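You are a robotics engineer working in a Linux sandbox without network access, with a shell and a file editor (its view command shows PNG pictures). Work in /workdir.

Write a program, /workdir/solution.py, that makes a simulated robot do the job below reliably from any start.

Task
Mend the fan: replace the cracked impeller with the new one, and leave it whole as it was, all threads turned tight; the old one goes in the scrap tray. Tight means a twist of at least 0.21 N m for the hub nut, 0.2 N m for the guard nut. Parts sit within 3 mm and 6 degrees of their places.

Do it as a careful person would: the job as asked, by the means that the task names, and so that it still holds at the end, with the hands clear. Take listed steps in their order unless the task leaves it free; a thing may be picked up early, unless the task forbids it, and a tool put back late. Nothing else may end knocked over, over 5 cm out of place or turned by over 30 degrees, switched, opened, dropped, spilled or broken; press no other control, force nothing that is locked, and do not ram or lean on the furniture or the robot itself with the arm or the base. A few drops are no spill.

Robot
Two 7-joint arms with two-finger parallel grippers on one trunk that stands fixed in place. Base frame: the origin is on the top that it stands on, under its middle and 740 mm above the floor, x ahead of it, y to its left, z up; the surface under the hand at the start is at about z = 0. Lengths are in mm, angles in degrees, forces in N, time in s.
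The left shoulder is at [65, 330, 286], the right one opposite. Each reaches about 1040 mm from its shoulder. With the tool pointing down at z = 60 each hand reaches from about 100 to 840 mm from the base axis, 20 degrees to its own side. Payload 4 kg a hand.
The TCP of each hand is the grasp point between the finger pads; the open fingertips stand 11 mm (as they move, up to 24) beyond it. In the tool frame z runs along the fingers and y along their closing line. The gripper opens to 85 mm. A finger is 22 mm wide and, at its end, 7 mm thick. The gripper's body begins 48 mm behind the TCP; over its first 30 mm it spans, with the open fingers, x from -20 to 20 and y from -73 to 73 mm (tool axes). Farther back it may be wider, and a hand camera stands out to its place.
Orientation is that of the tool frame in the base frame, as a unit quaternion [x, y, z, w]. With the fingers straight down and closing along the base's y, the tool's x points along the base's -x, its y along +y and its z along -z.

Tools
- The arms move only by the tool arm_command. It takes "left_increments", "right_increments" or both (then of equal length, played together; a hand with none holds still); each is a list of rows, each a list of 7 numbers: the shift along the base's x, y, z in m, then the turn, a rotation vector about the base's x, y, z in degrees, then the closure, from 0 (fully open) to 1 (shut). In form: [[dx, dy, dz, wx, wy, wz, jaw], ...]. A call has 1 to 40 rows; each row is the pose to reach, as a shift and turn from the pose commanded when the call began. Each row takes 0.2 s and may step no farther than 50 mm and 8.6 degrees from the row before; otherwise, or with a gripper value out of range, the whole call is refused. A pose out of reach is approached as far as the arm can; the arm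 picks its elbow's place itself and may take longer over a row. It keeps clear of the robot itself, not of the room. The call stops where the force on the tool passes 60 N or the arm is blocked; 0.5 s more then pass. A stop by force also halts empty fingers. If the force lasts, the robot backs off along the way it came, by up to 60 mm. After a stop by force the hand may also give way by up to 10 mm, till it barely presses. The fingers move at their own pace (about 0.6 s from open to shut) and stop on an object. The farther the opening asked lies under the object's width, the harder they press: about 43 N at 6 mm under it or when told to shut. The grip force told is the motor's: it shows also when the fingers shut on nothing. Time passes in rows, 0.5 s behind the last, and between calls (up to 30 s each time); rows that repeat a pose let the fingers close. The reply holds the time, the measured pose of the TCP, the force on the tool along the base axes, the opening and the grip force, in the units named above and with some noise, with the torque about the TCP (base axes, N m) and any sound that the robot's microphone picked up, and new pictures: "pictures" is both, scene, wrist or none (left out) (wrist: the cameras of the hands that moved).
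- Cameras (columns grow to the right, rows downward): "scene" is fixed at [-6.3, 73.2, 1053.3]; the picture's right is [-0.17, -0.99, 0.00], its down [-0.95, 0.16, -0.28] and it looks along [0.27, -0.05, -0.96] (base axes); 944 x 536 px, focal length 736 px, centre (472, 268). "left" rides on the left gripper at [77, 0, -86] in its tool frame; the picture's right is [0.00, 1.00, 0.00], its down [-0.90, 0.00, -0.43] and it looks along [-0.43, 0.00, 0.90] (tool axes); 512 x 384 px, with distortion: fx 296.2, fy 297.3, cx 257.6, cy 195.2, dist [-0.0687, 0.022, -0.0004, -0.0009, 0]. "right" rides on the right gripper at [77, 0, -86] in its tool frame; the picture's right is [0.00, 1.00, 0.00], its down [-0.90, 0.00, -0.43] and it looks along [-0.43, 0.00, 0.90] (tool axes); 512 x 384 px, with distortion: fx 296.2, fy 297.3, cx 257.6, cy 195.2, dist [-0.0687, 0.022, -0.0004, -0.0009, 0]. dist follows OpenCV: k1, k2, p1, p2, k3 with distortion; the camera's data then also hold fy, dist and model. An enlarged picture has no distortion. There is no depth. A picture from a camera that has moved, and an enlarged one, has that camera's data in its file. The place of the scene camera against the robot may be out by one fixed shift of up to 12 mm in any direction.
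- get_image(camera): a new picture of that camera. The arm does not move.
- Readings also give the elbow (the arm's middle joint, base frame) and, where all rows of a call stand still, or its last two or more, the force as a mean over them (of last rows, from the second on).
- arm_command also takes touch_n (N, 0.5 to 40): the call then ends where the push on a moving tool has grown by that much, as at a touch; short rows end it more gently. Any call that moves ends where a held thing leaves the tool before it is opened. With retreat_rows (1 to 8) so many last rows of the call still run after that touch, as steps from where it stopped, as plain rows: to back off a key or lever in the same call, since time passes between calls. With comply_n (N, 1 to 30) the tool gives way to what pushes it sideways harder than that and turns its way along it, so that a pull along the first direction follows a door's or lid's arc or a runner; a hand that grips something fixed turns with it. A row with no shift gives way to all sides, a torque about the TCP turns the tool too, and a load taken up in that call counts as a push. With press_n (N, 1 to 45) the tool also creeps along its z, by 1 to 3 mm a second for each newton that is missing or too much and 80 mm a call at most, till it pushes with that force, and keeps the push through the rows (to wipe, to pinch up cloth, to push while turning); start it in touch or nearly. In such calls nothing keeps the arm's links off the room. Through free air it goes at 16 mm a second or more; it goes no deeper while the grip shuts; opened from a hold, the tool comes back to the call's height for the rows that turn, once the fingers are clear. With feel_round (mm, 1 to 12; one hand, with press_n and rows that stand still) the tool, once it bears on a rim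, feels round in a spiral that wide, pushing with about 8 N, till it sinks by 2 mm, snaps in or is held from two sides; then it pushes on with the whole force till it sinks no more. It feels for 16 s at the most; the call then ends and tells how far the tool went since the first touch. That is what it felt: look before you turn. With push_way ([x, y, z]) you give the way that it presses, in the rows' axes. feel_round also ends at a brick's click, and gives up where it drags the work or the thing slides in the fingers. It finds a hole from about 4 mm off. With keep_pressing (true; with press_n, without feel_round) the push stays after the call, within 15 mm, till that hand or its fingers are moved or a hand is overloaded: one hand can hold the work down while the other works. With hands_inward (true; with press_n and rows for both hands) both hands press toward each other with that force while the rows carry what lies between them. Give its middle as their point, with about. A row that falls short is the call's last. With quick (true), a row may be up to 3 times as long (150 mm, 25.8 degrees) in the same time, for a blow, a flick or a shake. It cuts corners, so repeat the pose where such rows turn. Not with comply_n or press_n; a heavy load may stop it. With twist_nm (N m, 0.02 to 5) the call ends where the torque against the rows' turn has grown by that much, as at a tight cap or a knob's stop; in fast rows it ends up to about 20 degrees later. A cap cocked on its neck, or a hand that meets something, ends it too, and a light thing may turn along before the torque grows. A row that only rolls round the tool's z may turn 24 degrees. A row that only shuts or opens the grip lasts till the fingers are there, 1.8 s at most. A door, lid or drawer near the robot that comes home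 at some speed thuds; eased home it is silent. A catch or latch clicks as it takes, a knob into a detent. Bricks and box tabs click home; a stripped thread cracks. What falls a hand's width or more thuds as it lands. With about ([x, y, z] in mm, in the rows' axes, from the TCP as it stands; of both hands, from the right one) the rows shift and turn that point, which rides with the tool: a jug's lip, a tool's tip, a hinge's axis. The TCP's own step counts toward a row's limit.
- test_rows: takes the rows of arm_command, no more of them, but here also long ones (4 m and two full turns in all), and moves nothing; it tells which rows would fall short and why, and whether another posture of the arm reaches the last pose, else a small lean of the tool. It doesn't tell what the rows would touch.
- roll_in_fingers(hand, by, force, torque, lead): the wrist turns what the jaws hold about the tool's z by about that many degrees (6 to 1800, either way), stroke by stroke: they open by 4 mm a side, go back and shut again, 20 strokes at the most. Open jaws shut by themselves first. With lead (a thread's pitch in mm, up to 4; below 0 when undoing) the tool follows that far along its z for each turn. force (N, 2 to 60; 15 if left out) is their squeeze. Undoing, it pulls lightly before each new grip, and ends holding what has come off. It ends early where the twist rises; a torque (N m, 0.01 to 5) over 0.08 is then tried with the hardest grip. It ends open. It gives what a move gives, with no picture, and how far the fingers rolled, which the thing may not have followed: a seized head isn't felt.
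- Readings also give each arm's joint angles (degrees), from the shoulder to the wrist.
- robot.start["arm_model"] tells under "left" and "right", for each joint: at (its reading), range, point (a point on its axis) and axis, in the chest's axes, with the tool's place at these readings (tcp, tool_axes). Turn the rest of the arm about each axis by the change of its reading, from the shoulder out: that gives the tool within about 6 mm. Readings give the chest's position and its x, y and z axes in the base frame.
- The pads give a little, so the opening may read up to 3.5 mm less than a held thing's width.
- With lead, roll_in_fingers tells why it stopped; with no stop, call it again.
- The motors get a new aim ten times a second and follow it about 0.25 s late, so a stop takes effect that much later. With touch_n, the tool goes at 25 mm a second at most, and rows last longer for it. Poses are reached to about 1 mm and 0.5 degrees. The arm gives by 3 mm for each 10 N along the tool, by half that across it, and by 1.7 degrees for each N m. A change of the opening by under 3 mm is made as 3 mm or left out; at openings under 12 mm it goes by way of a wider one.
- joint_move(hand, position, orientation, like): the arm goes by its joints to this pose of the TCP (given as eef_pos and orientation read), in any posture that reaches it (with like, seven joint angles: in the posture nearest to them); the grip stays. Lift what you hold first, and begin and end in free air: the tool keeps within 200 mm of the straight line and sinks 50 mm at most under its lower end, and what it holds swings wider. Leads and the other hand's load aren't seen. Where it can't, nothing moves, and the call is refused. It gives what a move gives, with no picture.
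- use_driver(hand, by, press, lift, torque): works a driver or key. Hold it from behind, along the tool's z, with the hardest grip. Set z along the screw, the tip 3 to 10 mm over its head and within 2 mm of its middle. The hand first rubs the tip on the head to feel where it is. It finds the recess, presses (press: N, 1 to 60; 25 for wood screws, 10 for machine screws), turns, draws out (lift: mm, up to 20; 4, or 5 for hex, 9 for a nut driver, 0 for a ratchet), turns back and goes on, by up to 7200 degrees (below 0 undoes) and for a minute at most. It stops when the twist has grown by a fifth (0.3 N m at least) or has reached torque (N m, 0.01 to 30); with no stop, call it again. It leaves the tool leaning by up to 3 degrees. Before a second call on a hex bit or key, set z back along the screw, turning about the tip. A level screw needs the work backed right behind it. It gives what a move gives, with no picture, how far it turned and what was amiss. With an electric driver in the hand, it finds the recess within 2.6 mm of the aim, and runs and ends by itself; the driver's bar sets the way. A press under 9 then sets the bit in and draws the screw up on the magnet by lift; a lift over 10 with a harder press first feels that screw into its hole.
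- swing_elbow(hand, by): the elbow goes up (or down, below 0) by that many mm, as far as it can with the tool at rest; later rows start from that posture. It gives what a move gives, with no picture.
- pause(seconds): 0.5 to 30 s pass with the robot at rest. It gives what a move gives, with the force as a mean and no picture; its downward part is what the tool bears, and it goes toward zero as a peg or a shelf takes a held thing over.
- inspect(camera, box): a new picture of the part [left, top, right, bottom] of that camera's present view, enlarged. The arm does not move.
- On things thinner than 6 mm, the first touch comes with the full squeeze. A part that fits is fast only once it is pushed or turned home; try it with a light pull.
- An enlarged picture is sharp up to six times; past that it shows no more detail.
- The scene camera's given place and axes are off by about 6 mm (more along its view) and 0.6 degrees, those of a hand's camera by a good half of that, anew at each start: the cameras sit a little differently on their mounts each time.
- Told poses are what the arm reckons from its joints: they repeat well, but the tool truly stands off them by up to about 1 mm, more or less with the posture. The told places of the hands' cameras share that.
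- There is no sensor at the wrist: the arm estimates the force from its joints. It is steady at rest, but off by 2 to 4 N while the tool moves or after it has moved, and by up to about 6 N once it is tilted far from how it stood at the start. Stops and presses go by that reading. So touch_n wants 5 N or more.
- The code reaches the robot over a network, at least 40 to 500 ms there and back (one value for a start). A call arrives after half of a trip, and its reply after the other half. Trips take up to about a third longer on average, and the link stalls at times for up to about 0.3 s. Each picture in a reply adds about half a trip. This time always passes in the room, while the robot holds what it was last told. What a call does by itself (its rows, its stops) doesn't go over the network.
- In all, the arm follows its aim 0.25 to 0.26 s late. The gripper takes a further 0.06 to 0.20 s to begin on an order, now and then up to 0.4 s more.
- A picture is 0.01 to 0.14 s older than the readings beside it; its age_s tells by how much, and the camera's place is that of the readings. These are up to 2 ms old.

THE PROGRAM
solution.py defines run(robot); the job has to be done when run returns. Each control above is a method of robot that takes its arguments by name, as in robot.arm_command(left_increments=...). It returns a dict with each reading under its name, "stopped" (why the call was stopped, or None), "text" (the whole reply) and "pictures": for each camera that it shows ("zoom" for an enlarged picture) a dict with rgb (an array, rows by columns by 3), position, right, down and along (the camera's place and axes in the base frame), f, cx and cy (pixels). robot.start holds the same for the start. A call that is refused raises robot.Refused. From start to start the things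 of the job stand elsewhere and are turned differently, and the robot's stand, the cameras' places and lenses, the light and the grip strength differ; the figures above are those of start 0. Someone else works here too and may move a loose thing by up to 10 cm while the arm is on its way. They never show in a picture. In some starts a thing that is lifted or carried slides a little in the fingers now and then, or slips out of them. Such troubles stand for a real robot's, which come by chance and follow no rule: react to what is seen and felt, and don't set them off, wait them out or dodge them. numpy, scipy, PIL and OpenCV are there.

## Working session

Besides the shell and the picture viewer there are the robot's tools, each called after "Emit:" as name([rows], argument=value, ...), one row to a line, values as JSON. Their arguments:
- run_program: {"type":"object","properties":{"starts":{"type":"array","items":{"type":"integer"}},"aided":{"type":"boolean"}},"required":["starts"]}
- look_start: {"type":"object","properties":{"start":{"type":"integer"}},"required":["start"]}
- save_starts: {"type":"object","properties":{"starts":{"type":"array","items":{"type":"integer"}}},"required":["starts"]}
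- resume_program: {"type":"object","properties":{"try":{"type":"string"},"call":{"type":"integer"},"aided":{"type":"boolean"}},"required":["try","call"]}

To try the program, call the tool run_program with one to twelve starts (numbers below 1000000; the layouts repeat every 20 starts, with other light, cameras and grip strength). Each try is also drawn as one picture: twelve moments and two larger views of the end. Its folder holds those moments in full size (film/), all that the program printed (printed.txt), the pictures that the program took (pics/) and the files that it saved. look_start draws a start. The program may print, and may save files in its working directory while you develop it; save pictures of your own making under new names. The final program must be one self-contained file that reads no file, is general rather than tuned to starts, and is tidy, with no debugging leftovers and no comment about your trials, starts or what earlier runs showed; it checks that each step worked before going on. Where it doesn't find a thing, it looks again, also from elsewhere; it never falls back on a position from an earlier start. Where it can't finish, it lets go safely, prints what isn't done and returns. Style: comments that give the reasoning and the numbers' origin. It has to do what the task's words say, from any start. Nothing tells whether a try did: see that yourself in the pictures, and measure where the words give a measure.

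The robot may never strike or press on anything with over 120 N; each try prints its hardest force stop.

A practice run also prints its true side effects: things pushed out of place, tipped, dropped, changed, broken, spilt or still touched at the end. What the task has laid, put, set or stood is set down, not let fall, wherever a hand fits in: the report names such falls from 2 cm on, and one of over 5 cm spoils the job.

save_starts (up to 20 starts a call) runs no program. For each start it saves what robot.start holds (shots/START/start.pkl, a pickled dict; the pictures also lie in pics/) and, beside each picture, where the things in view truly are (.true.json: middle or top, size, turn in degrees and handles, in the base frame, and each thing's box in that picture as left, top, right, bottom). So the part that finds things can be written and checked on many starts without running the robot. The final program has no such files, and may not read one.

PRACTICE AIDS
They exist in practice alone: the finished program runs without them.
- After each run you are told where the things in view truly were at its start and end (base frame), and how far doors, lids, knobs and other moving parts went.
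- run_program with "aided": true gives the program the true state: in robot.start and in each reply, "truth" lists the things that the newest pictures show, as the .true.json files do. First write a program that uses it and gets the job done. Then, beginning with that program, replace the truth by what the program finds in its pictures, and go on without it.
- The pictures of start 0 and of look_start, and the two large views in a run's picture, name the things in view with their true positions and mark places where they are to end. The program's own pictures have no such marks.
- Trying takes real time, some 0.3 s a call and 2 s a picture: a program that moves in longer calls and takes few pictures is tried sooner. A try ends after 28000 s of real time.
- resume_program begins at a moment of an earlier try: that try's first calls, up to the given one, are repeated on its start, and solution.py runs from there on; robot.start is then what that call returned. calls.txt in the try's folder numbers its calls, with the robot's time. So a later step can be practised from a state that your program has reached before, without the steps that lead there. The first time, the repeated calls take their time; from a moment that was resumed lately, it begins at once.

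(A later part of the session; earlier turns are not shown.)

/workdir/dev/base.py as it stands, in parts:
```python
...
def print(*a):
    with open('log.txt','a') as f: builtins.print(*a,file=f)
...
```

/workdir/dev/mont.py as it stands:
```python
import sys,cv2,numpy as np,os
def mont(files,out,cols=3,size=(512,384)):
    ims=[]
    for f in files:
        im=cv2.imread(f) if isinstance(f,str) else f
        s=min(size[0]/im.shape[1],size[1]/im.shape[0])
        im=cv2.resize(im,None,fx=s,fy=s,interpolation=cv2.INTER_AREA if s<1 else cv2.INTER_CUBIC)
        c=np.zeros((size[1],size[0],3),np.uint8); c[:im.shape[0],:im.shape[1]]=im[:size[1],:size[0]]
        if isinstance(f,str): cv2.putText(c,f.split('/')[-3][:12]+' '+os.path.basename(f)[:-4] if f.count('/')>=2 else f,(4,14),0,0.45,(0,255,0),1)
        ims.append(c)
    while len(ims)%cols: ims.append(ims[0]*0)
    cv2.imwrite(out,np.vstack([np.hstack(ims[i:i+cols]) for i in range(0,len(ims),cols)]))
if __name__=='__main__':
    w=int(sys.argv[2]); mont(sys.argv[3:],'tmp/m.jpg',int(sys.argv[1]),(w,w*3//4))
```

```bash
cd /workdir && cat src/50_job.py dev/build.sh dev/tail.py dev/lib.py; head -30 tmp/truth.txt
```

```text
# ---------------------------------------------------------------- the job

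HIGH = 410      # a height of the TCP from which a move by the joints stays over all tall things


class Job:
    def __init__(self, robot):
        self.robot = robot
        self.hand = self.bench = self.held = None

    # ---- survey

    def scene(self):
        return View(self.robot.get_image(camera="scene")["pictures"]["scene"])

    def park(self, hand):
        """High up beside the arm's own base, on its outer side."""
        hand.move(at(hand.aim, HIGH))
        place = at(hand.shoulder + 320 * direction(-70 * hand.mirror), HIGH + 30)
        if not (hand.swing(place, 120 * hand.mirror, 0) or hand.glide([place], hand.twist, 0)):
            raise Stuck(f"the {hand.side} arm can't stand aside")

    def look_down(self, xy, toward, z=HIGH):
        """A picture straight down on a place, or as near to it as the arm gets, its top `toward` a heading."""
        hand = self.hand
        place = at(xy, z) - at(attitude(toward + 180, CAMERA_TILT).apply(hand.camera_place), 0)
        twist = float(np.clip(hand.twist_for(place, toward + 180), -120, 120))
        for _ in range(30):
            length = np.linalg.norm(hand.wrist(place, hand.yaw_for(place, twist), CAMERA_TILT))
            if length > WRIST_RANGE[1]:
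                place = place - 20 * direction(heading(place - hand.shoulder))
            elif length < WRIST_RANGE[0] or apart(place, hand.shoulder) < 250:
                place = place + 20 * direction(heading(place - hand.shoulder))
        if hand.aim[2] < z - 10 or hand.opening < FULL_OPENING:
            hand.move(at(hand.aim, max(z, hand.aim[2])))
            hand.set_opening(FULL_OPENING)
        if not hand.swing(place, twist, CAMERA_TILT):
            hand.glide([place], twist, CAMERA_TILT)
        return hand.look()

    def find_fan(self):
        """The guard's first, rough fit: in the start's pictures, else from above, by each hand in turn."""
        middle = np.array([350.0, 0.0, GUARD_Z + GUARD.face])

        def views():
            for camera in ("scene", "right", "left"):
                yield View(self.robot.start["pictures"][camera])
            for self.hand in self.hands:
                for angle in (45, 0):
                    yield self.look_down(self.hand.shoulder + 380 * direction(angle * self.hand.mirror), 0)
                    yield self.scene()

        for view in views():
            for fit in find_guard(view, middle, 850):
                return fit
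        raise Stuck("the fan isn't to be seen")

    def survey(self):
        """Find the fan, the tray, the new impeller and the bare bench between them."""
        self.hands = [Hand(self.robot, side) for side in ("right", "left")]
        rough = self.find_fan()
        ends = [at(rough.middle + side * STUD_RADIUS * direction(rough.turn), 130) for side in (-1, 1)]
        able = [hand for hand in self.hands if all(hand.reaches(p) for p in (*ends, at(rough.middle, 80)))]
        if not able:
            raise Stuck("neither arm reaches all of the fan")
        self.hand = able[0]
        self.park(next(hand for hand in self.hands if hand is not self.hand))

        # The tray and the new impeller lie to the fan's two sides. Each view shows 350 mm toward its top.
        views = [self.look_down(rough.middle + [20, 220, 0], 90), self.look_down(rough.middle + [0, 40, 0], -90)]
        guard = (find_guard(views[1], rough.middle, 60) or [rough])[0]
        views.append(self.look_down(guard.middle + [40, -300, 0], -90))
        bench = self.bench = Bench(guard.middle, guard.turn, self.hand)
        for view in views:
            bench.note_bare(view)
        views += [self.scene(), View(self.robot.start["pictures"]["scene"])]

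        # The blades cover 60 % of their disc. Half of a whole thing's score is enough for a first place.
        score, foot = max((spot_new_impeller(view, bench.fan, 550) for view in views), key=lambda item: item[0])
        if score < 0.25:
            raise Stuck("the new impeller isn't to be seen")
        self.new = Part("new impeller", NEW_IMPELLER, foot)
        score, bench.tray, bench.tray_turn = max((spot_tray(view, bench.fan, 500) for view in views),
                                                 key=lambda item: item[0])
        if score < 0.45:
            raise Stuck("the scrap tray isn't to be seen")
        self.guard = Part("guard", GUARD, at(guard.middle, GUARD_Z), guard.turn)
        bench.parts = [self.new, self.guard]
        bench.close_survey()

    def measure_fan(self):
        """Find the studs to a fraction of a millimetre. The camera sits some mm off its told place; as
        the hand turns, that error turns with it while the nuts stay, so both come out of one fit."""
        hand, bench = self.hand, self.bench
        top = GUARD_NUT_Z + GUARD_NUT.face
        nuts = [at(bench.fan + side * STUD_RADIUS * direction(bench.fan_turn), top) for side in (-1, 1)]
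        sightings = []

        def sight(index):
            view = hand.look_closely(nuts[index], 26)
            for fit in find_round(view, GUARD_NUT, nuts[index], 13)[:1]:
                nuts[index] = fit.middle
                sightings.append((view.picture, view.project(fit.middle), index))

        # From over the middle both nuts show at once, which tells how the camera is turned.
        self.travel(at(bench.fan, 215), wrap(hand.twist_for(bench.fan, bench.fan_turn - 90), 180))
        sight(0)
        sight(1)
        for index, twists in ((1, (-100, 0, 100)), (0, (100, 0, -100))):
            self.travel(at(nuts[index], 180), twists[0])
            for twist in twists:
                hand.roll(twist - hand.twist)
                sight(index)
        if min(sum(index == i for *_, index in sightings) for i in (0, 1)) < 2:
            raise Stuck("the guard's nuts aren't to be seen")

        def misfit(values):
            """In units of what is to be expected: 0.2 mm a sighting; 3 mm and 0.35 degrees for the mount."""
            errors = [values[:3] / 3, values[3:6] / 0.35]
            for picture, pixel, index in sightings:
                view, point = View(picture, values[:6]), at(values[6 + 2 * index:], top)
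                errors.append((view.project(point) - pixel) * view.pixel_size(point) / 0.2)
            return np.concatenate(errors)

        values = least_squares(misfit, [0] * 6 + [*nuts[0][:2], *nuts[1][:2]], loss="soft_l1", f_scale=2).x
        hand.mount = values[:6]
        self.studs = [at(values[6:], 0), at(values[8:], 0)]
        bench.fan, bench.fan_turn = np.mean(self.studs, 0), heading(self.studs[1] - self.studs[0])
        return values, np.abs(misfit(values)[6:]).max() * 0.2, len(sightings)

    # ---- moving about

    def travel(self, place, twist=0.0, tilt=0.0):
        """Up, across and down to a pose, 20 mm over all that is known and round all that isn't."""
        hand, bench, held = self.hand, self.bench, self.held
        span = held.kind.span if held else 0
        hang = hand.aim[2] - self.held_foot()[2] if held else tip_reach(0)
        way = bench.route(hand.aim, place, max(span, HAND_RADIUS) + 10)
        level = max(bench.highest_along(way, max(span + 15, HAND_RADIUS), held) + 20 + max(hang, 24), place[2])
        nearest = np.linalg.norm(way - hand.shoulder[:2], axis=1).min()
        if nearest < WRIST_RANGE[0]:        # close to its base the arm has room to fold only higher up
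            level = max(level, hand.shoulder[2] - HAND_LENGTH + np.sqrt(WRIST_RANGE[0] ** 2 - nearest ** 2))
        if hand.aim[2] < level - 1:
            hand.move(at(hand.aim, level))
        hand.glide([at(way[len(way) // 2], (hand.aim[2] + level) / 2), at(place, level)], twist, tilt)
        swivel = abs(hand.read("joint angles")[2])
        if swivel > 15 + abs(twist) / 4:
            hand.move(at(place, level + min(swivel / 2, 50)))
            hand.swing(hand.aim, twist, tilt)
        if hand.aim[2] > place[2]:
            hand.move(place)


def run(robot):
    job = Job(robot)
    job.survey()
    job.measure_fan()
    job.hand.set_opening(0)
#!/bin/bash
cd /workdir; cat src/*.py dev/tail.py "$@" > solution.py; python3 -m py_compile solution.py; date


# ======== DEV LOGGING ========
import builtins as _b, pickle as _pk, traceback as _tb, time as _time
def LOG(*a):
    with open('log.txt','a') as f: _b.print(*a,file=f)
np.set_printoptions(precision=2,suppress=True,linewidth=200)
class _R:
    def __init__(s,r): s._r=r; s.start=r.start; s.Refused=r.Refused; s.n=0; s.side='right'
    def __getattr__(s,name):
        fn=getattr(s._r,name)
        def call(**kw):
            try: l=fn(**kw)
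            except s.Refused as e:
                LOG('REFUSED',name,e); raise
            s.n+=1
            if name in('get_image','inspect'):
                for k,p in l['pictures'].items():
                    p['id']=s.n
                    d=dict(p); d['rgb']=cv2.imencode('.png',np.asarray(p['rgb'],np.uint8))[1]; _pk.dump(d,open(f'v{s.n:04d}.pkl','wb'))
                LOG(f'#{s.n} {name} {kw}')
                for t in l.get('truth',[]):
                    if any(w in t['name'] for w in('nut','collar','impeller','guard','tray')):
                        k=(t['name'],tuple(t['centre']),t['yaw'],t['tilt'])
                        if k not in _seen: _seen.add(k); LOG('   TRUE',*k)
                return l
            side=kw.get('hand') or ('left' if 'left_increments' in kw else 'right'); g=lambda k:l[side+'_'+k]
            e=(Rot.from_quat(g('orientation'))*Rot.from_quat([0,1,0,0]).inv()).as_euler('xyz',degrees=True)
            extra=[x for x in l['text'].split('\n') if not x.startswith(('left','right','chest','clock','stopped'))]
            f=lambda v:' '.join(str(x) for x in v)
            who='/'.join(x.name for x in _tb.extract_stack()[-7:-1] if x.name not in('play','follow','w','run','_run','<lambda>'))
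            LOG(f"#{s.n} {who} t{l['clock']} p[{f(g('eef_pos'))}] e[{f(np.round(e,1))}] F[{f(g('ft_force'))}] Tz {g('ft_torque')[2]} w{g('width')} g{g('finger_force')} q[{f(int(x) for x in g('joint angles'))}]",('STOP '+l['stopped'][:200]) if l['stopped'] else '',('EXTRA '+str(extra)) if extra else '')
            return l
        return call
_seen=set()
def _short(x):
    if isinstance(x,View): return f"v{x.picture.get('id')}"
    if isinstance(x,Part): return x.name
    if isinstance(x,Kind): return f'K{x.height}'
    if isinstance(x,Fit): return f'Fit({x.middle} t{x.turn:.2f} s{x.scale:.3f} sh{x.share:.2f})'
    if isinstance(x,(list,tuple)): return '['+', '.join(_short(y) for y in x)+']'
    if isinstance(x,float): return f'{x:.2f}'
    if type(x).__name__ in('Job','Hand','Bench'): return ''
    return str(x)[:120]
def _trace(owner,name,enter=False):
    get=(lambda:owner[name]) if isinstance(owner,dict) else (lambda:getattr(owner,name))
    try: fn=get()
    except (KeyError,AttributeError): return
    def w(*a,**k):
        if enter: LOG('>>',name,_short(a))
        try: r=fn(*a,**k)
        except Exception as e:
            LOG('  !!',name,type(e).__name__,e); raise
        if not enter or r is not None: LOG('  ==',name,_short(a),'->',_short(r))
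        return r
    if isinstance(owner,dict): owner[name]=w
    else: setattr(owner,name,w)
for _n in('find_round','find_guard','blade_turn','spot_tray','spot_new_impeller','find_lying'): _trace(globals(),_n)
for _n in('free_spot','route','best_twist'): _trace(Bench,_n)
for _n in list(vars(Job)):
    if callable(vars(Job)[_n]) and not _n.startswith('__') and not isinstance(vars(Job)[_n],staticmethod) and _n not in('held_foot','check_grip','grip_place','hand_place'): _trace(Job,_n,True)
_run=run
def run(robot):
    _run(_R(robot))
import glob,json,pickle,sys,os
sys.path.insert(0,'/workdir/dev')
for _f in sorted(glob.glob('/workdir/src/*.py')): exec(compile(open(_f).read(),_f,'exec'))
from mont import mont
def pic(path):
    path=glob.glob(path if path.endswith('.png') else path+'*.png')[0]
    d=json.load(open(path[:-4]+'.json')); d['rgb']=cv2.imread(path)[...,::-1].copy(); return d
def rp(run,n): return pic(glob.glob(f'/workdir/runs/{run:03d}_*')[0]+f'/pics/{n:03d}_')
np.set_printoptions(precision=2,suppress=True,linewidth=160)
== 0 [354.1, 293.1, 381.1] [368.5, -74.5, 390.6] [  -6.3   73.2 1053.3] 736.3 [0.1, 0.1, 285.8] [65.4, 330.0, 0.0] 296.2
   new impeller [210, -241, 14] [144, 148, 28] 176 [0.0, 28.0]
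   clamp collar [325, 80, 67] [28, 28, 10] -90 [62.0, 72.0]
   fan guard [325, 80, 111] [229, 174, 22] -90 [100.0, 122.0]
   hub nut [325, 80, 79] [28, 28, 15] -90 [72.0, 87.0]
   guard nut [325, 180, 113] [26, 26, 16] -90 [105.0, 121.0]
   guard nut [325, -20, 113] [26, 26, 16] -90 [105.0, 121.0]
   cracked impeller [325, 78, 48] [144, 148, 28] -90 [34.0, 62.0]
   freezer fan leaflet [583, 31, 133] [420, 193, 265] -90 [0.0, 265.0]
   scrap tray [275, 341, 14] [190, 190, 28] -101 [0.0, 28.0]
   round punch [414, 533, 21] [38, 38, 38] -90 [2.0, 40.0]
   round mould [330, 518, 10] [44, 44, 20] -78 [0.0, 20.0]
   square punch [476, 533, 21] [36, 36, 38] -90 [2.0, 40.0]
   square mould [249, 518, 10] [42, 42, 20] -78 [0.0, 20.0]
== 1 [429.3, 163.8, 325.4] [348.5, -141.4, 380.1] [-103.7  428.3  888.8] 684.3 [0.2, 0.1, 285.8] [59.0, 335.3, 0.0] 296.2
   new impeller [262, -351, 14] [144, 148, 28] -45 [0.0, 28.0]
   clamp collar [325, -20, 67] [28, 28, 10] -90 [62.0, 72.0]
   fan guard [325, -20, 111] [229, 174, 22] -90 [100.0, 122.0]
   hub nut [325, -20, 79] [28, 28, 15] -90 [72.0, 87.0]
   guard nut [325, 80, 113] [26, 26, 16] -90 [105.0, 121.0]
   guard nut [325, -120, 113] [26, 26, 16] -90 [105.0, 121.0]
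   cracked impeller [325, -22, 48] [144, 148, 28] -90 [34.0, 62.0]
   freezer fan leaflet [573, 2, 133] [420, 193, 265] -85 [0.0, 265.0]
   scrap tray [260, 261, 14] [190, 190, 28] -96 [0.0, 28.0]
   round punch [414, 433, 21] [38, 38, 38] -90 [2.0, 40.0]
   square punch [476, 433, 21] [36, 36, 38] -90 [2.0, 40.0]
   round mould [330, 418, 10] [44, 44, 20] -78 [0.0, 20.0]
   square punch [414, 495, 21] [36, 36, 38] -90 [2.0, 40.0]
   round punch [476, 495, 21] [38, 38, 38] -90 [2.0, 40.0]
== 2 [421.3, 185.2, 357.1] [474.6, -264.9, 352.4] [-55.2 449.1 876.8] 630.1 [0.0, 0.1, 286.0] [59.1, 335.3, 0.0] 296.2
```

```bash
cd /workdir && dev/build.sh && nproc && free -g
```

```text
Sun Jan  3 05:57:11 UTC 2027
2
               total        used        free      shared  buff/cache   available
Mem:               3           0           3           0           0           3
Swap:              0           0           0
```

Emit:
run_program(starts=[0,4,9,13], aided=true)

```text
start 0: the program ran to its end; ended at 56 s after 32 calls; force stops 0; side effects: none; picture: runs/010_start0/film.png
truly, at the start (base frame, mm): new impeller middle [210.0, -241.0, 14.0], turned 176.0 degrees; clamp collar middle [325.0, 80.0, 67.0], turned -90.0 degrees; fan guard middle [325.0, 80.0, 111.0], turned -90.0 degrees; hub nut middle [325.0, 80.0, 79.0], turned -90.0 degrees; guard nut middle [325.0, 180.0, 113.0], turned -90.0 degrees; guard nut middle [325.0, -20.0, 113.0], turned -90.0 degrees; cracked impeller middle [325.0, 78.0, 48.0], turned -90.0 degrees; fan scrap top [275.0, 341.0, 4.0], turned -101.0 degrees; freezer fan leaflet middle [583.0, 31.0, 133.0], turned -90.0 degrees; scrap tray middle [275.0, 341.0, 14.0], turned -101.0 degrees; round punch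 middle [414.0, 533.0, 21.0], turned -90.0 degrees; round mould middle [330.0, 518.0, 10.0], turned -78.0 degrees; square punch middle [476.0, 533.0, 21.0], turned -90.0 degrees; square mould middle [249.0, 518.0, 10.0], turned -78.0 degrees
truly, at the end (base frame, mm): new impeller middle [210.0, -241.0, 14.0], turned 176.0 degrees; clamp collar middle [325.0, 80.0, 67.0], turned -90.0 degrees; fan guard middle [325.0, 80.0, 111.0], turned -90.0 degrees; hub nut middle [325.0, 80.0, 79.0], turned -90.0 degrees; guard nut middle [325.0, 180.0, 113.0], turned -90.0 degrees; guard nut middle [325.0, -20.0, 113.0], turned -90.0 degrees; cracked impeller middle [325.0, 78.0, 48.0], turned -90.0 degrees; fan scrap top [275.0, 341.0, 4.0], turned -101.0 degrees; freezer fan leaflet middle [583.0, 31.0, 133.0], turned -90.0 degrees; scrap tray middle [275.0, 341.0, 14.0], turned -101.0 degrees; round mould middle [249.0, 595.0, 10.0], turned -99.0 degrees; square mould middle [249.0, 673.0, 10.0], turned -84.0 degrees

start 4: the program ran to its end; ended at 60 s after 33 calls; force stops 0; side effects: none; picture: runs/010_start4/film.png
truly, at the start (base frame, mm): new impeller middle [194.0, -154.0, 14.0], turned -158.0 degrees; clamp collar middle [325.0, 80.0, 67.0], turned -90.0 degrees; fan guard middle [325.0, 80.0, 111.0], turned -90.0 degrees; hub nut middle [325.0, 80.0, 79.0], turned -90.0 degrees; guard nut middle [325.0, 180.0, 113.0], turned -90.0 degrees; guard nut middle [325.0, -20.0, 113.0], turned -90.0 degrees; cracked impeller middle [325.0, 78.0, 48.0], turned -90.0 degrees; fan scrap top [345.0, 325.0, 4.0], turned -98.0 degrees; freezer fan leaflet middle [590.0, -41.0, 133.0], turned -81.0 degrees; scrap tray middle [345.0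, 325.0, 14.0], turned -98.0 degrees; round punch middle [414.0, 533.0, 21.0], turned -90.0 degrees; square punch middle [476.0, 533.0, 21.0], turned -90.0 degrees; round mould middle [330.0, 518.0, 10.0], turned -78.0 degrees; square punch middle [414.0, 595.0, 21.0], turned -90.0 degrees; round punch middle [476.0, 595.0, 21.0], turned -90.0 degrees; square mould middle [250.0, 517.0, 10.0], turned -78.0 degrees
truly, at the end (base frame, mm): new impeller middle [194.0, -154.0, 14.0], turned -158.0 degrees; clamp collar middle [325.0, 80.0, 67.0], turned -90.0 degrees; fan guard middle [325.0, 80.0, 111.0], turned -90.0 degrees; hub nut middle [325.0, 80.0, 79.0], turned -90.0 degrees; guard nut middle [325.0, 180.0, 113.0], turned -90.0 degrees; guard nut middle [325.0, -20.0, 113.0], turned -90.0 degrees; cracked impeller middle [325.0, 78.0, 48.0], turned -90.0 degrees; fan scrap top [345.0, 325.0, 4.0], turned -98.0 degrees; freezer fan leaflet middle [590.0, -41.0, 133.0], turned -81.0 degrees; scrap tray middle [345.0, 325.0, 14.0], turned -98.0 degrees; round mould middle [250.0, 595.0, 10.0], turned -99.0 degrees; square mould middle [250.0, 673.0, 10.0], turned -84.0 degrees

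start 9: the program ran to its end; ended at 68 s after 35 calls; force stops 0; side effects: none; picture: runs/010_start9/film.png
truly, at the start (base frame, mm): new impeller middle [159.0, -589.0, 14.0], turned -45.0 degrees; clamp collar middle [325.0, -320.0, 67.0], turned -90.0 degrees; fan guard middle [325.0, -320.0, 111.0], turned -90.0 degrees; hub nut middle [325.0, -320.0, 79.0], turned -90.0 degrees; guard nut middle [325.0, -220.0, 113.0], turned -90.0 degrees; guard nut middle [325.0, -420.0, 113.0], turned -90.0 degrees; cracked impeller middle [325.0, -322.0, 48.0], turned -90.0 degrees; fan scrap top [443.0, -46.0, 4.0], turned -94.0 degrees; freezer fan leaflet middle [585.0, -425.0, 133.0], turned -90.0 degrees; scrap tray middle [443.0, -46.0, 14.0], turned -94.0 degrees; square punch middle [476.0, 133.0, 21.0], turned -90.0 degrees; round punch middle [414.0, 133.0, 21.0], turned -90.0 degrees; round punch middle [476.0, 195.0, 21.0], turned -90.0 degrees; square punch middle [414.0, 195.0, 21.0], turned -90.0 degrees; round mould middle [330.0, 118.0, 10.0], turned -78.0 degrees
truly, at the end (base frame, mm): new impeller middle [159.0, -589.0, 14.0], turned -45.0 degrees; clamp collar middle [325.0, -320.0, 67.0], turned -90.0 degrees; fan guard middle [325.0, -320.0, 111.0], turned -90.0 degrees; hub nut middle [325.0, -320.0, 79.0], turned -90.0 degrees; guard nut middle [325.0, -220.0, 113.0], turned -90.0 degrees; guard nut middle [325.0, -420.0, 113.0], turned -90.0 degrees; cracked impeller middle [325.0, -322.0, 48.0], turned -90.0 degrees; fan scrap top [443.0, -46.0, 4.0], turned -94.0 degrees; freezer fan leaflet middle [585.0, -425.0, 133.0], turned -90.0 degrees; coil spring middle [245.0, 630.0, 25.0], turned -90.0 degrees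; coil spring middle [245.0, 568.0, 25.0], turned -90.0 degrees; scrap tray middle [443.0, -46.0, 14.0], turned -94.0 degrees

start 13: the program ran to its end; ended at 68 s after 32 calls; force stops 0; side effects: none; picture: runs/010_start13/film.png
truly, at the start (base frame, mm): new impeller middle [67.0, -749.0, 14.0], turned 30.0 degrees; clamp collar middle [275.0, -570.0, 67.0], turned -90.0 degrees; fan guard middle [275.0, -570.0, 111.0], turned -90.0 degrees; hub nut middle [275.0, -570.0, 79.0], turned -90.0 degrees; guard nut middle [275.0, -470.0, 113.0], turned -90.0 degrees; guard nut middle [275.0, -670.0, 113.0], turned -90.0 degrees; cracked impeller middle [275.0, -572.0, 48.0], turned -90.0 degrees; fan scrap top [294.0, -315.0, 4.0], turned -83.0 degrees; square punch middle [426.0, 7.0, 21.0], turned -90.0 degrees; round punch middle [426.0, -55.0, 21.0], turned -90.0 degrees; square punch middle [426.0, -117.0, 21.0], turned -90.0 degrees; round punch middle [364.0, 7.0, 21.0], turned -90.0 degrees; square punch middle [364.0, -55.0, 21.0], turned -90.0 degrees; ravioli press leaflet middle [579.0, 250.0, 133.0], turned -90.0 degrees; round punch middle [364.0, -117.0, 21.0], turned -90.0 degrees; square mould middle [280.0, -55.0, 10.0], turned -99.0 degrees
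truly, at the end (base frame, mm): new impeller middle [67.0, -749.0, 14.0], turned 30.0 degrees; clamp collar middle [275.0, -570.0, 67.0], turned -90.0 degrees; fan guard middle [275.0, -570.0, 111.0], turned -90.0 degrees; hub nut middle [275.0, -570.0, 79.0], turned -90.0 degrees; guard nut middle [275.0, -470.0, 113.0], turned -90.0 degrees; guard nut middle [275.0, -670.0, 113.0], turned -90.0 degrees; cracked impeller middle [275.0, -572.0, 48.0], turned -90.0 degrees; fan scrap top [294.0, -315.0, 4.0], turned -83.0 degrees; freezer fan leaflet middle [543.0, -664.0, 133.0], turned -99.0 degrees; scrap tray middle [294.0, -315.0, 14.0], turned -83.0 degrees
```

```bash
ls /workdir/runs
```

```text
002_start4
003_start4
004_start4
005_start4
006_start4
007_start4
008_start2
009_start2
010_start0
010_start13
010_start4
010_start9
```

```bash
cd /workdir && ls runs/010_start0 | head -30; cut -c1-230 runs/010_start0/log.txt | grep -v TRUE
```

```text
calls.txt
film
film.png
log.txt
pics
printed.txt
solution.py
v0006.pkl
v0008.pkl
v0010.pkl
v0011.pkl
v0013.pkl
v0014.pkl
v0017.pkl
v0019.pkl
v0021.pkl
v0027.pkl
v0029.pkl
v0031.pkl
>> survey []
>> find_fan []
  == find_guard [vNone, [350.   0. 105.], 850] -> [Fit([319.48  78.6  105.  ] t90.55 s1.005 sh0.68)]
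  == find_fan [] -> Fit([319.48  78.6  105.  ] t90.55 s1.005 sh0.68)
>> park [, ]
#1 survey/park/move t1.6 p[354.4 293.1 410.7] e[0.0 -0.1 0.0] F[-1.1 0.9 0.1] Tz -0.11 w85.1 g0.1 q[90 -14 66 91 12 94 156]  
#2 survey/park/swing t9.4 p[169.8 630.7 439.5] e[0.0 0.0 129.9] F[-1.9 -1.1 2.0] Tz -0.08 w85.1 g0.0 q[-40 0 30 81 0 97 120]  
>> look_down [, [339.48 298.6  105.  ], 90]
#3 survey/look_down/move t10.1 p[368.9 -74.5 410.1] e[0.0 0.0 0.0] F[-1.4 0.8 -1.6] Tz -0.37 w85.1 g0.0 q[37 12 -2 74 0 94 140]  
#4 survey/look_down/set_opening t10.9 p[368.8 -74.5 409.7] e[0.0 0.1 0.0] F[-1.6 0.8 -1.3] Tz -0.36 w85.1 g0.3 q[37 12 -2 74 0 94 140]  
#5 survey/look_down/swing t17.0 p[338.7 264.6 409.3] e[0.1 25.7 -89.7] F[1.6 0.9 -0.5] Tz -0.2 w85.1 g0.1 q[62 32 8 48 -19 77 34]  
#6 get_image {'camera': 'right'}
  == look_down [, [339.48 298.6  105.  ], 90] -> v6
>> look_down [, [319.48 118.6  105.  ], -90]
#7 survey/look_down/swing t25.0 p[300.8 115.2 409.5] e[-1.7 24.9 121.7] F[-2.2 2.9 2.2] Tz -0.17 w85.1 g0.0 q[87 43 49 35 -8 117 -107]  
#8 get_image {'camera': 'right'}
  == look_down [, [319.48 118.6  105.  ], -90] -> v8
  == find_guard [v8, [319.48  78.6  105.  ], 60] -> [Fit([327.14  80.95 105.  ] t90.26 s0.998 sh0.73)]
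>> look_down [, [ 367.14 -219.05  105.  ], -90]
#9 survey/look_down/swing t27.8 p[367.7 -185.5 410.5] e[-0.1 25.4 90.1] F[0.3 1.1 -0.2] Tz -0.14 w85.1 g0.0 q[51 13 13 77 17 104 -126]  
#10 get_image {'camera': 'right'}
  == look_down [, [ 367.14 -219.05  105.  ], -90] -> v10
>> scene []
#11 get_image {'camera': 'scene'}
  == scene [] -> v11
  == spot_new_impeller [v6, [327.14  80.95   0.  ], 550] -> [0.00, [-332.86 -579.05    0.  ]]
  == spot_new_impeller [v8, [327.14  80.95   0.  ], 550] -> [0.58, [ 213.14 -237.05    0.  ]]
  == spot_new_impeller [v10, [327.14  80.95   0.  ], 550] -> [0.62, [ 213.14 -243.05    0.  ]]
  == spot_new_impeller [v11, [327.14  80.95   0.  ], 550] -> [0.63, [ 210.14 -246.05    0.  ]]
  == spot_new_impeller [vNone, [327.14  80.95   0.  ], 550] -> [0.63, [ 210.14 -246.05    0.  ]]
  == spot_tray [v6, [327.14  80.95   0.  ], 500] -> [0.91, [273.14 338.95   4.  ], 78]
  == spot_tray [v8, [327.14  80.95   0.  ], 500] -> [0.88, [279.14 332.95   4.  ], 81]
  == spot_tray [v10, [327.14  80.95   0.  ], 500] -> [0.05, [ 714.14 -135.05    4.  ], 45]
  == spot_tray [v11, [327.14  80.95   0.  ], 500] -> [0.93, [264.14 335.95   4.  ], 78]
  == spot_tray [vNone, [327.14  80.95   0.  ], 500] -> [0.93, [264.14 335.95   4.  ], 78]
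>> measure_fan []
>> travel [, [327.14  80.95 215.  ], -56.72]
  == route [, [ 367.74 -185.33  410.  ], [327.14  80.95 215.  ], 120] -> [[ 367.74 -185.33]
 [ 366.67 -178.33]
 [ 365.6  -171.32]
 [ 364.53 -164.31]
 [ 363.47 -157.3 ]
 [ 362.4  -150.3 ]
 [ 361
#12 measure_fan/travel/glide t33.9 p[327.4 81.3 215.0] e[-0.0 -0.2 -179.5] F[0.0 -0.2 0.2] Tz -0.34 w85.1 g0.1 q[50 29 -10 84 5 66 -60]  
#13 inspect {'camera': 'right', 'box': [356, 146, 461, 225]}
  == find_round [v13, K16, [327.59 -19.05 121.  ], 13] -> [Fit([326.   -13.31 121.  ] t-0.00 s0.976 sh0.94)]
#14 inspect {'camera': 'right', 'box': [52, 144, 158, 224]}
  == find_round [v14, K16, [326.69 180.95 121.  ], 13] -> [Fit([325.36 178.83 121.  ] t0.00 s0.979 sh0.88)]
>> travel [, [325.36 178.83 180.  ], -100]
  == route [, [327.14  80.95 215.  ], [325.36 178.83 180.  ], 120] -> [[327.14  80.95]
 [327.09  83.52]
 [327.05  86.1 ]
 [327.    88.68]
 [326.95  91.25]
 [326.91  93.83]
 [326.86  96.4 ]
 
#15 measure_fan/travel/glide t36.1 p[325.0 179.2 179.8] e[-0.1 0.1 142.4] F[-1.5 -0.3 0.0] Tz -0.37 w85.1 g0.1 q[62 41 0 69 0 69 -100]  
#16 measure_fan/roll t36.9 p[324.9 178.8 180.0] e[-0.2 -0.1 142.6] F[-1.5 -0.3 -0.3] Tz -0.41 w85.1 g0.0 q[62 41 0 69 0 69 -99]  
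#17 inspect {'camera': 'right', 'box': [193, 162, 319, 257]}
  == find_round [v17, K16, [325.36 178.83 121.  ], 13] -> [Fit([327.79 180.76 121.  ] t-0.00 s0.967 sh0.90)]
#18 measure_fan/roll t39.2 p[325.6 178.3 180.0] e[0.1 0.1 -117.2] F[1.0 -1.3 2.0] Tz -0.34 w85.1 g0.0 q[50 43 -23 68 17 70 -10]  
#19 inspect {'camera': 'right', 'box': [194, 158, 321, 253]}
  == find_round [v19, K16, [327.79 180.76 121.  ], 13] -> [Fit([322.79 182.78 121.  ] t0.00 s0.969 sh0.88)]
#20 measure_fan/roll t41.5 p[326.0 178.7 179.6] e[-0.2 -0.1 -17.2] F[-1.0 -0.4 -0.1] Tz -0.33 w85.1 g0.0 q[41 49 -46 67 34 76 77]  
#21 inspect {'camera': 'right', 'box': [198, 156, 326, 251]}
  == find_round [v21, K16, [322.79 182.78 121.  ], 13] -> [Fit([321.75 177.59 121.  ] t-0.00 s0.968 sh0.89)]
>> travel [, [326.   -13.31 180.  ], 100]
  == route [, [325.36 178.83 180.  ], [326.   -13.31 180.  ], 120] -> [[325.36 178.83]
 [325.38 173.77]
 [325.39 168.72]
 [325.41 163.66]
 [325.43 158.61]
 [325.44 153.55]
 [325.46 148.49]
 
#22 measure_fan/travel/glide t43.6 p[325.9 -13.8 180.2] e[0.4 -0.0 -30.1] F[-2.5 2.8 0.5] Tz -0.44 w85.1 g0.0 q[15 30 -50 103 27 58 73]  
#23 measure_fan/travel/move t44.6 p[325.6 -13.1 204.8] e[0.3 -0.1 -30.1] F[-1.5 0.6 -0.1] Tz -0.31 w85.1 g0.0 q[14 29 -51 100 25 62 75]  
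#24 measure_fan/travel/swing t47.6 p[326.4 -13.7 204.9] e[-0.1 0.1 -30.3] F[-1.8 1.2 -1.1] Tz -0.31 w85.1 g0.0 q[48 20 -2 101 0 58 99]  
#25 measure_fan/travel/move t48.6 p[326.3 -12.9 180.0] e[-0.3 0.1 -30.3] F[-0.5 1.0 -0.3] Tz -0.27 w85.1 g0.0 q[48 22 -2 103 1 54 99]  
#26 measure_fan/roll t49.4 p[325.9 -13.1 180.0] e[-0.3 0.1 -30.3] F[-0.3 1.1 -0.2] Tz -0.26 w85.1 g0.0 q[48 22 -2 103 1 54 99]  
#27 inspect {'camera': 'right', 'box': [194, 163, 319, 258]}
  == find_round [v27, K16, [326.   -13.31 121.  ], 13] -> [Fit([321.75 -21.37 121.  ] t0.00 s0.969 sh0.90)]
#28 measure_fan/roll t51.7 p[326.0 -13.4 180.0] e[-0.3 -0.0 -130.1] F[-1.8 -0.1 0.7] Tz -0.23 w85.1 g0.1 q[64 22 20 104 -9 54 9]  
#29 inspect {'camera': 'right', 'box': [199, 178, 321, 270]}
  == find_round [v29, K16, [321.75 -21.37 121.  ], 13] -> [Fit([323.67 -16.64 121.  ] t-0.00 s0.969 sh0.90)]
#30 measure_fan/roll t54.0 p[326.1 -13.2 179.7] e[-0.2 -0.1 129.6] F[-0.8 0.7 -0.7] Tz -0.31 w85.1 g0.1 q[82 26 46 105 -23 57 -77]  
#31 inspect {'camera': 'right', 'box': [201, 161, 327, 256]}
  == find_round [v31, K16, [323.67 -16.64 121.  ], 13] -> [Fit([328.22 -19.34 121.  ] t-0.00 s0.968 sh0.88)]
  == measure_fan [] -> [[  3.23   1.69  -7.35   0.11  -0.05   0.09 324.69 -20.13 324.42 179.78], 0.16, 8]
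#32 _run_code/<module>/set_opening t56.0 p[326.5 -13.2 179.7] e[-0.2 -0.2 129.7] F[-0.7 0.7 -0.8] Tz -0.3 w0.0 g34.1 q[82 26 46 105 -23 57 -76]  
```

View /workdir/runs/010_start13/film.png

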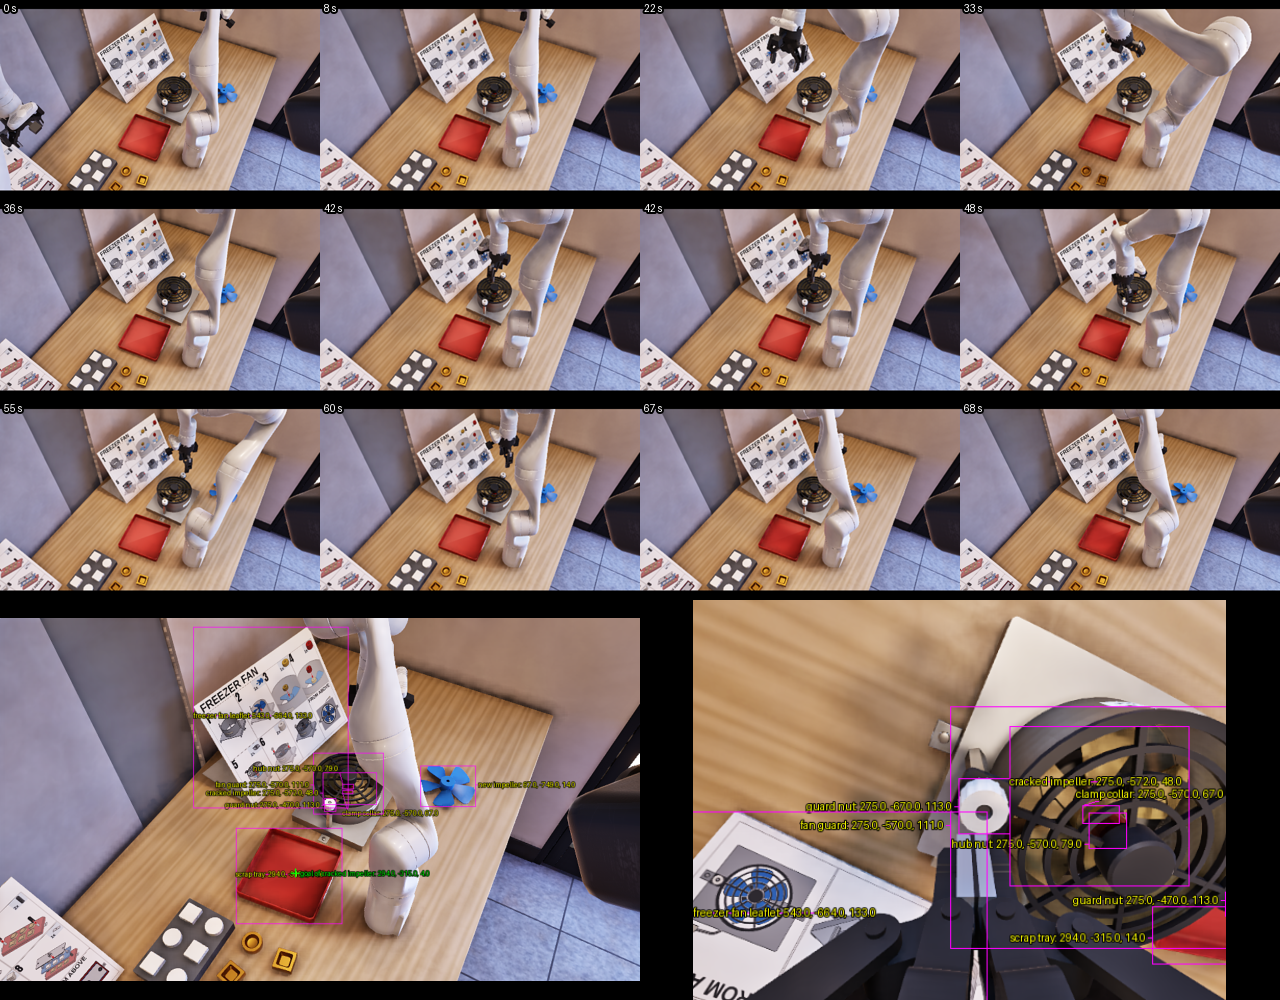

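```bash
cd /workdir && sed -i 's/    return str(x)\[:120\]/    if isinstance(x,np.ndarray) and x.ndim==2: return str(x[len(x)\/\/2])\n    return str(x)[:160]/' dev/tail.py && for s in 4 9 13; do echo "== $s"; grep -E "swing|== measure_fan|REFUSED|STOP|EXTRA|set_opening|glide" runs/010_start$s/log.txt | cut -c1-200 | sed 's/F\[.*Tz [^ ]*//'; done; python3 - <<'E'
import pickle
s=pickle.load(open('/workdir/shots/0/start.pkl','rb'))
print(s['arm_model']['right']['range'])
E
```

```text
== 4
#2 survey/park/swing t10.4 p[169.8 630.6 440.1] e[0.0 0.0 129.9]  w85.3 g0.0 q[-53 0 17 81 0 97 120]  
#4 survey/look_down/set_opening t13.1 p[373.4 -42.2 409.7] e[0.0 -0.1 0.0]  w85.3 g0.0 q[35 15 -10 69 3 95 134]  
#5 survey/look_down/swing t19.0 p[338.7 255.0 410.0] e[-0.1 25.6 -89.9]  w85.3 g0.1 q[62 31 8 50 -19 77 35]  
REFUSED joint_move it found no way there; nothing moved
#7 survey/look_down/glide t24.4 p[300.8 110.1 411.0] e[-0.6 25.4 123.7]  w85.3 g0.0 q[86 41 41 36 -2 117 -107]  
#9 survey/look_down/swing t27.6 p[365.1 -187.0 410.3] e[-0.1 25.3 90.1]  w85.3 g0.0 q[51 13 13 78 17 104 -126]  
#12 measure_fan/travel/glide t34.3 p[323.9 80.0 214.4] e[0.3 -0.0 -179.5]  w85.3 g0.0 q[50 29 -10 85 5 65 -61]  
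#15 measure_fan/travel/glide t37.1 p[327.1 179.0 180.1] e[0.1 0.0 142.4]  w85.3 g0.1 q[62 41 0 68 0 69 -99]  
#22 measure_fan/travel/glide t46.1 p[327.1 -22.3 180.0] e[0.3 -0.0 -30.9]  w85.3 g0.0 q[13 30 -51 103 27 58 73]  
#24 measure_fan/travel/swing t50.5 p[327.2 -21.9 206.0] e[-0.1 -0.1 -30.7]  w85.3 g0.1 q[48 19 0 102 0 58 100]  
  == measure_fan [] -> [[ -3.69   3.18   1.45   0.29   0.46   0.09 324.74 -19.82 324.57 180.01], 0.15, 8]
#32 _run_code/<module>/set_opening t60.4 p[327.4 -21.7 180.2] e[0.0 -0.1 129.1]  w0.0 g34.4 q[82 26 47 106 -23 57 -76]  
== 9
#2 survey/park/swing t7.0 p[169.3 630.4 440.4] e[-0.3 0.1 129.9]  w85.0 g0.1 q[-57 0 13 81 0 97 120]  
#4 survey/look_down/set_opening t8.7 p[440.5 -479.6 409.6] e[0.0 0.0 0.0]  w85.0 g0.1 q[15 16 53 73 -13 96 -144]  
#5 survey/look_down/swing t20.6 p[333.8 -128.4 410.4] e[-0.1 25.6 -90.1]  w85.0 g0.0 q[32 -5 17 97 -23 80 76]  
#7 survey/look_down/swing t31.7 p[315.6 -240.7 410.0] e[-0.0 25.6 90.2]  w85.0 g0.1 q[40 3 0 89 19 103 -129]  
#9 survey/look_down/swing t35.5 p[363.7 -591.5 409.6] e[0.1 25.3 89.9]  w85.0 g0.1 q[3 1 28 91 22 77 -68]  
#12 measure_fan/travel/glide t42.0 p[322.2 -325.1 214.5] e[0.2 -0.0 -179.9]  w85.0 g0.0 q[21 0 20 125 0 54 0]  
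#14 measure_fan/travel/swing t44.5 p[322.1 -325.3 225.4] e[0.2 0.0 -180.0]  w85.0 g0.1 q[21 0 20 123 0 56 -1]  
#18 measure_fan/travel/glide t48.2 p[331.3 -221.0 180.0] e[-0.1 0.3 101.9]  w85.0 g0.1 q[35 8 15 124 -2 47 -96]  
#25 measure_fan/travel/glide t55.5 p[330.7 -425.3 180.0] e[-0.2 0.3 -99.4]  w85.0 g0.0 q[-62 13 -49 123 13 48 85]  
#27 measure_fan/travel/swing t59.5 p[330.9 -424.6 204.6] e[0.1 -0.1 -99.1]  w85.0 g0.0 q[-23 5 -4 122 0 52 99]  
  == measure_fan [] -> [[  -2.75    3.72    5.81   -0.42   -0.07   -0.09  325.03 -419.9   325.07 -219.9 ], 0.17, 8]
#35 _run_code/<module>/set_opening t67.5 p[330.8 -424.8 179.9] e[-0.1 -0.1 60.7]  w0.0 g34.2 q[34 11 63 126 -13 49 -81]  
== 13
#2 survey/park/swing t8.0 p[169.4 630.4 440.4] e[-0.0 0.1 130.1]  w85.1 g0.1 q[-62 0 8 81 0 97 120]  
#4 survey/look_down/set_opening t10.3 p[209.5 -782.0 409.7] e[0.0 0.0 0.1]  w85.1 g0.1 q[-51 24 37 59 -15 100 -96]  
#5 survey/look_down/swing t22.1 p[317.1 -379.3 409.8] e[0.1 25.6 -90.1]  w85.1 g0.0 q[-45 0 -9 92 -21 101 124]  
#7 survey/look_down/swing t33.0 p[279.1 -488.8 409.4] e[0.5 25.4 90.2]  w85.1 g0.0 q[-31 -13 -17 103 20 83 -77]  
#9 survey/look_down/swing t36.1 p[314.0 -841.0 409.8] e[-0.0 25.2 90.2]  w85.1 g0.1 q[-58 19 -3 68 15 70 -36]  
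#12 measure_fan/travel/glide t42.1 p[273.3 -573.7 215.0] e[0.2 -0.0 -179.5]  w85.1 g0.0 q[-69 10 -23 115 5 55 43]  
#15 measure_fan/travel/glide t46.8 p[279.0 -470.6 180.3] e[-0.2 0.2 47.0]  w85.1 g0.1 q[-43 4 -11 128 1 46 -101]  
#22 measure_fan/travel/glide t54.8 p[280.0 -676.7 179.7] e[0.1 -0.1 -137.4]  w85.1 g0.1 q[-100 39 -68 103 40 65 61]  
#24 measure_fan/travel/swing t60.4 p[279.7 -677.6 214.0] e[-0.1 0.3 -137.5]  w85.1 g0.0 q[-57 19 0 100 0 59 100]  
  == measure_fan [] -> [[  -4.82    3.15    6.87   -0.05    0.16    0.05  275.45 -670.24  275.34 -469.99], 0.18, 8]
#32 _run_code/<module>/set_opening t68.4 p[279.2 -677.0 179.3] e[0.1 -0.0 22.4]  w0.0 g28.4 q[-23 27 48 105 -23 58 -75]  
[[-175.0, 175.0], [-126.0, 126.0], [-175.0, 175.0], [2.0, 145.0], [-175.0, 175.0], [-117.0, 117.0], [-175.0, 175.0]]
```

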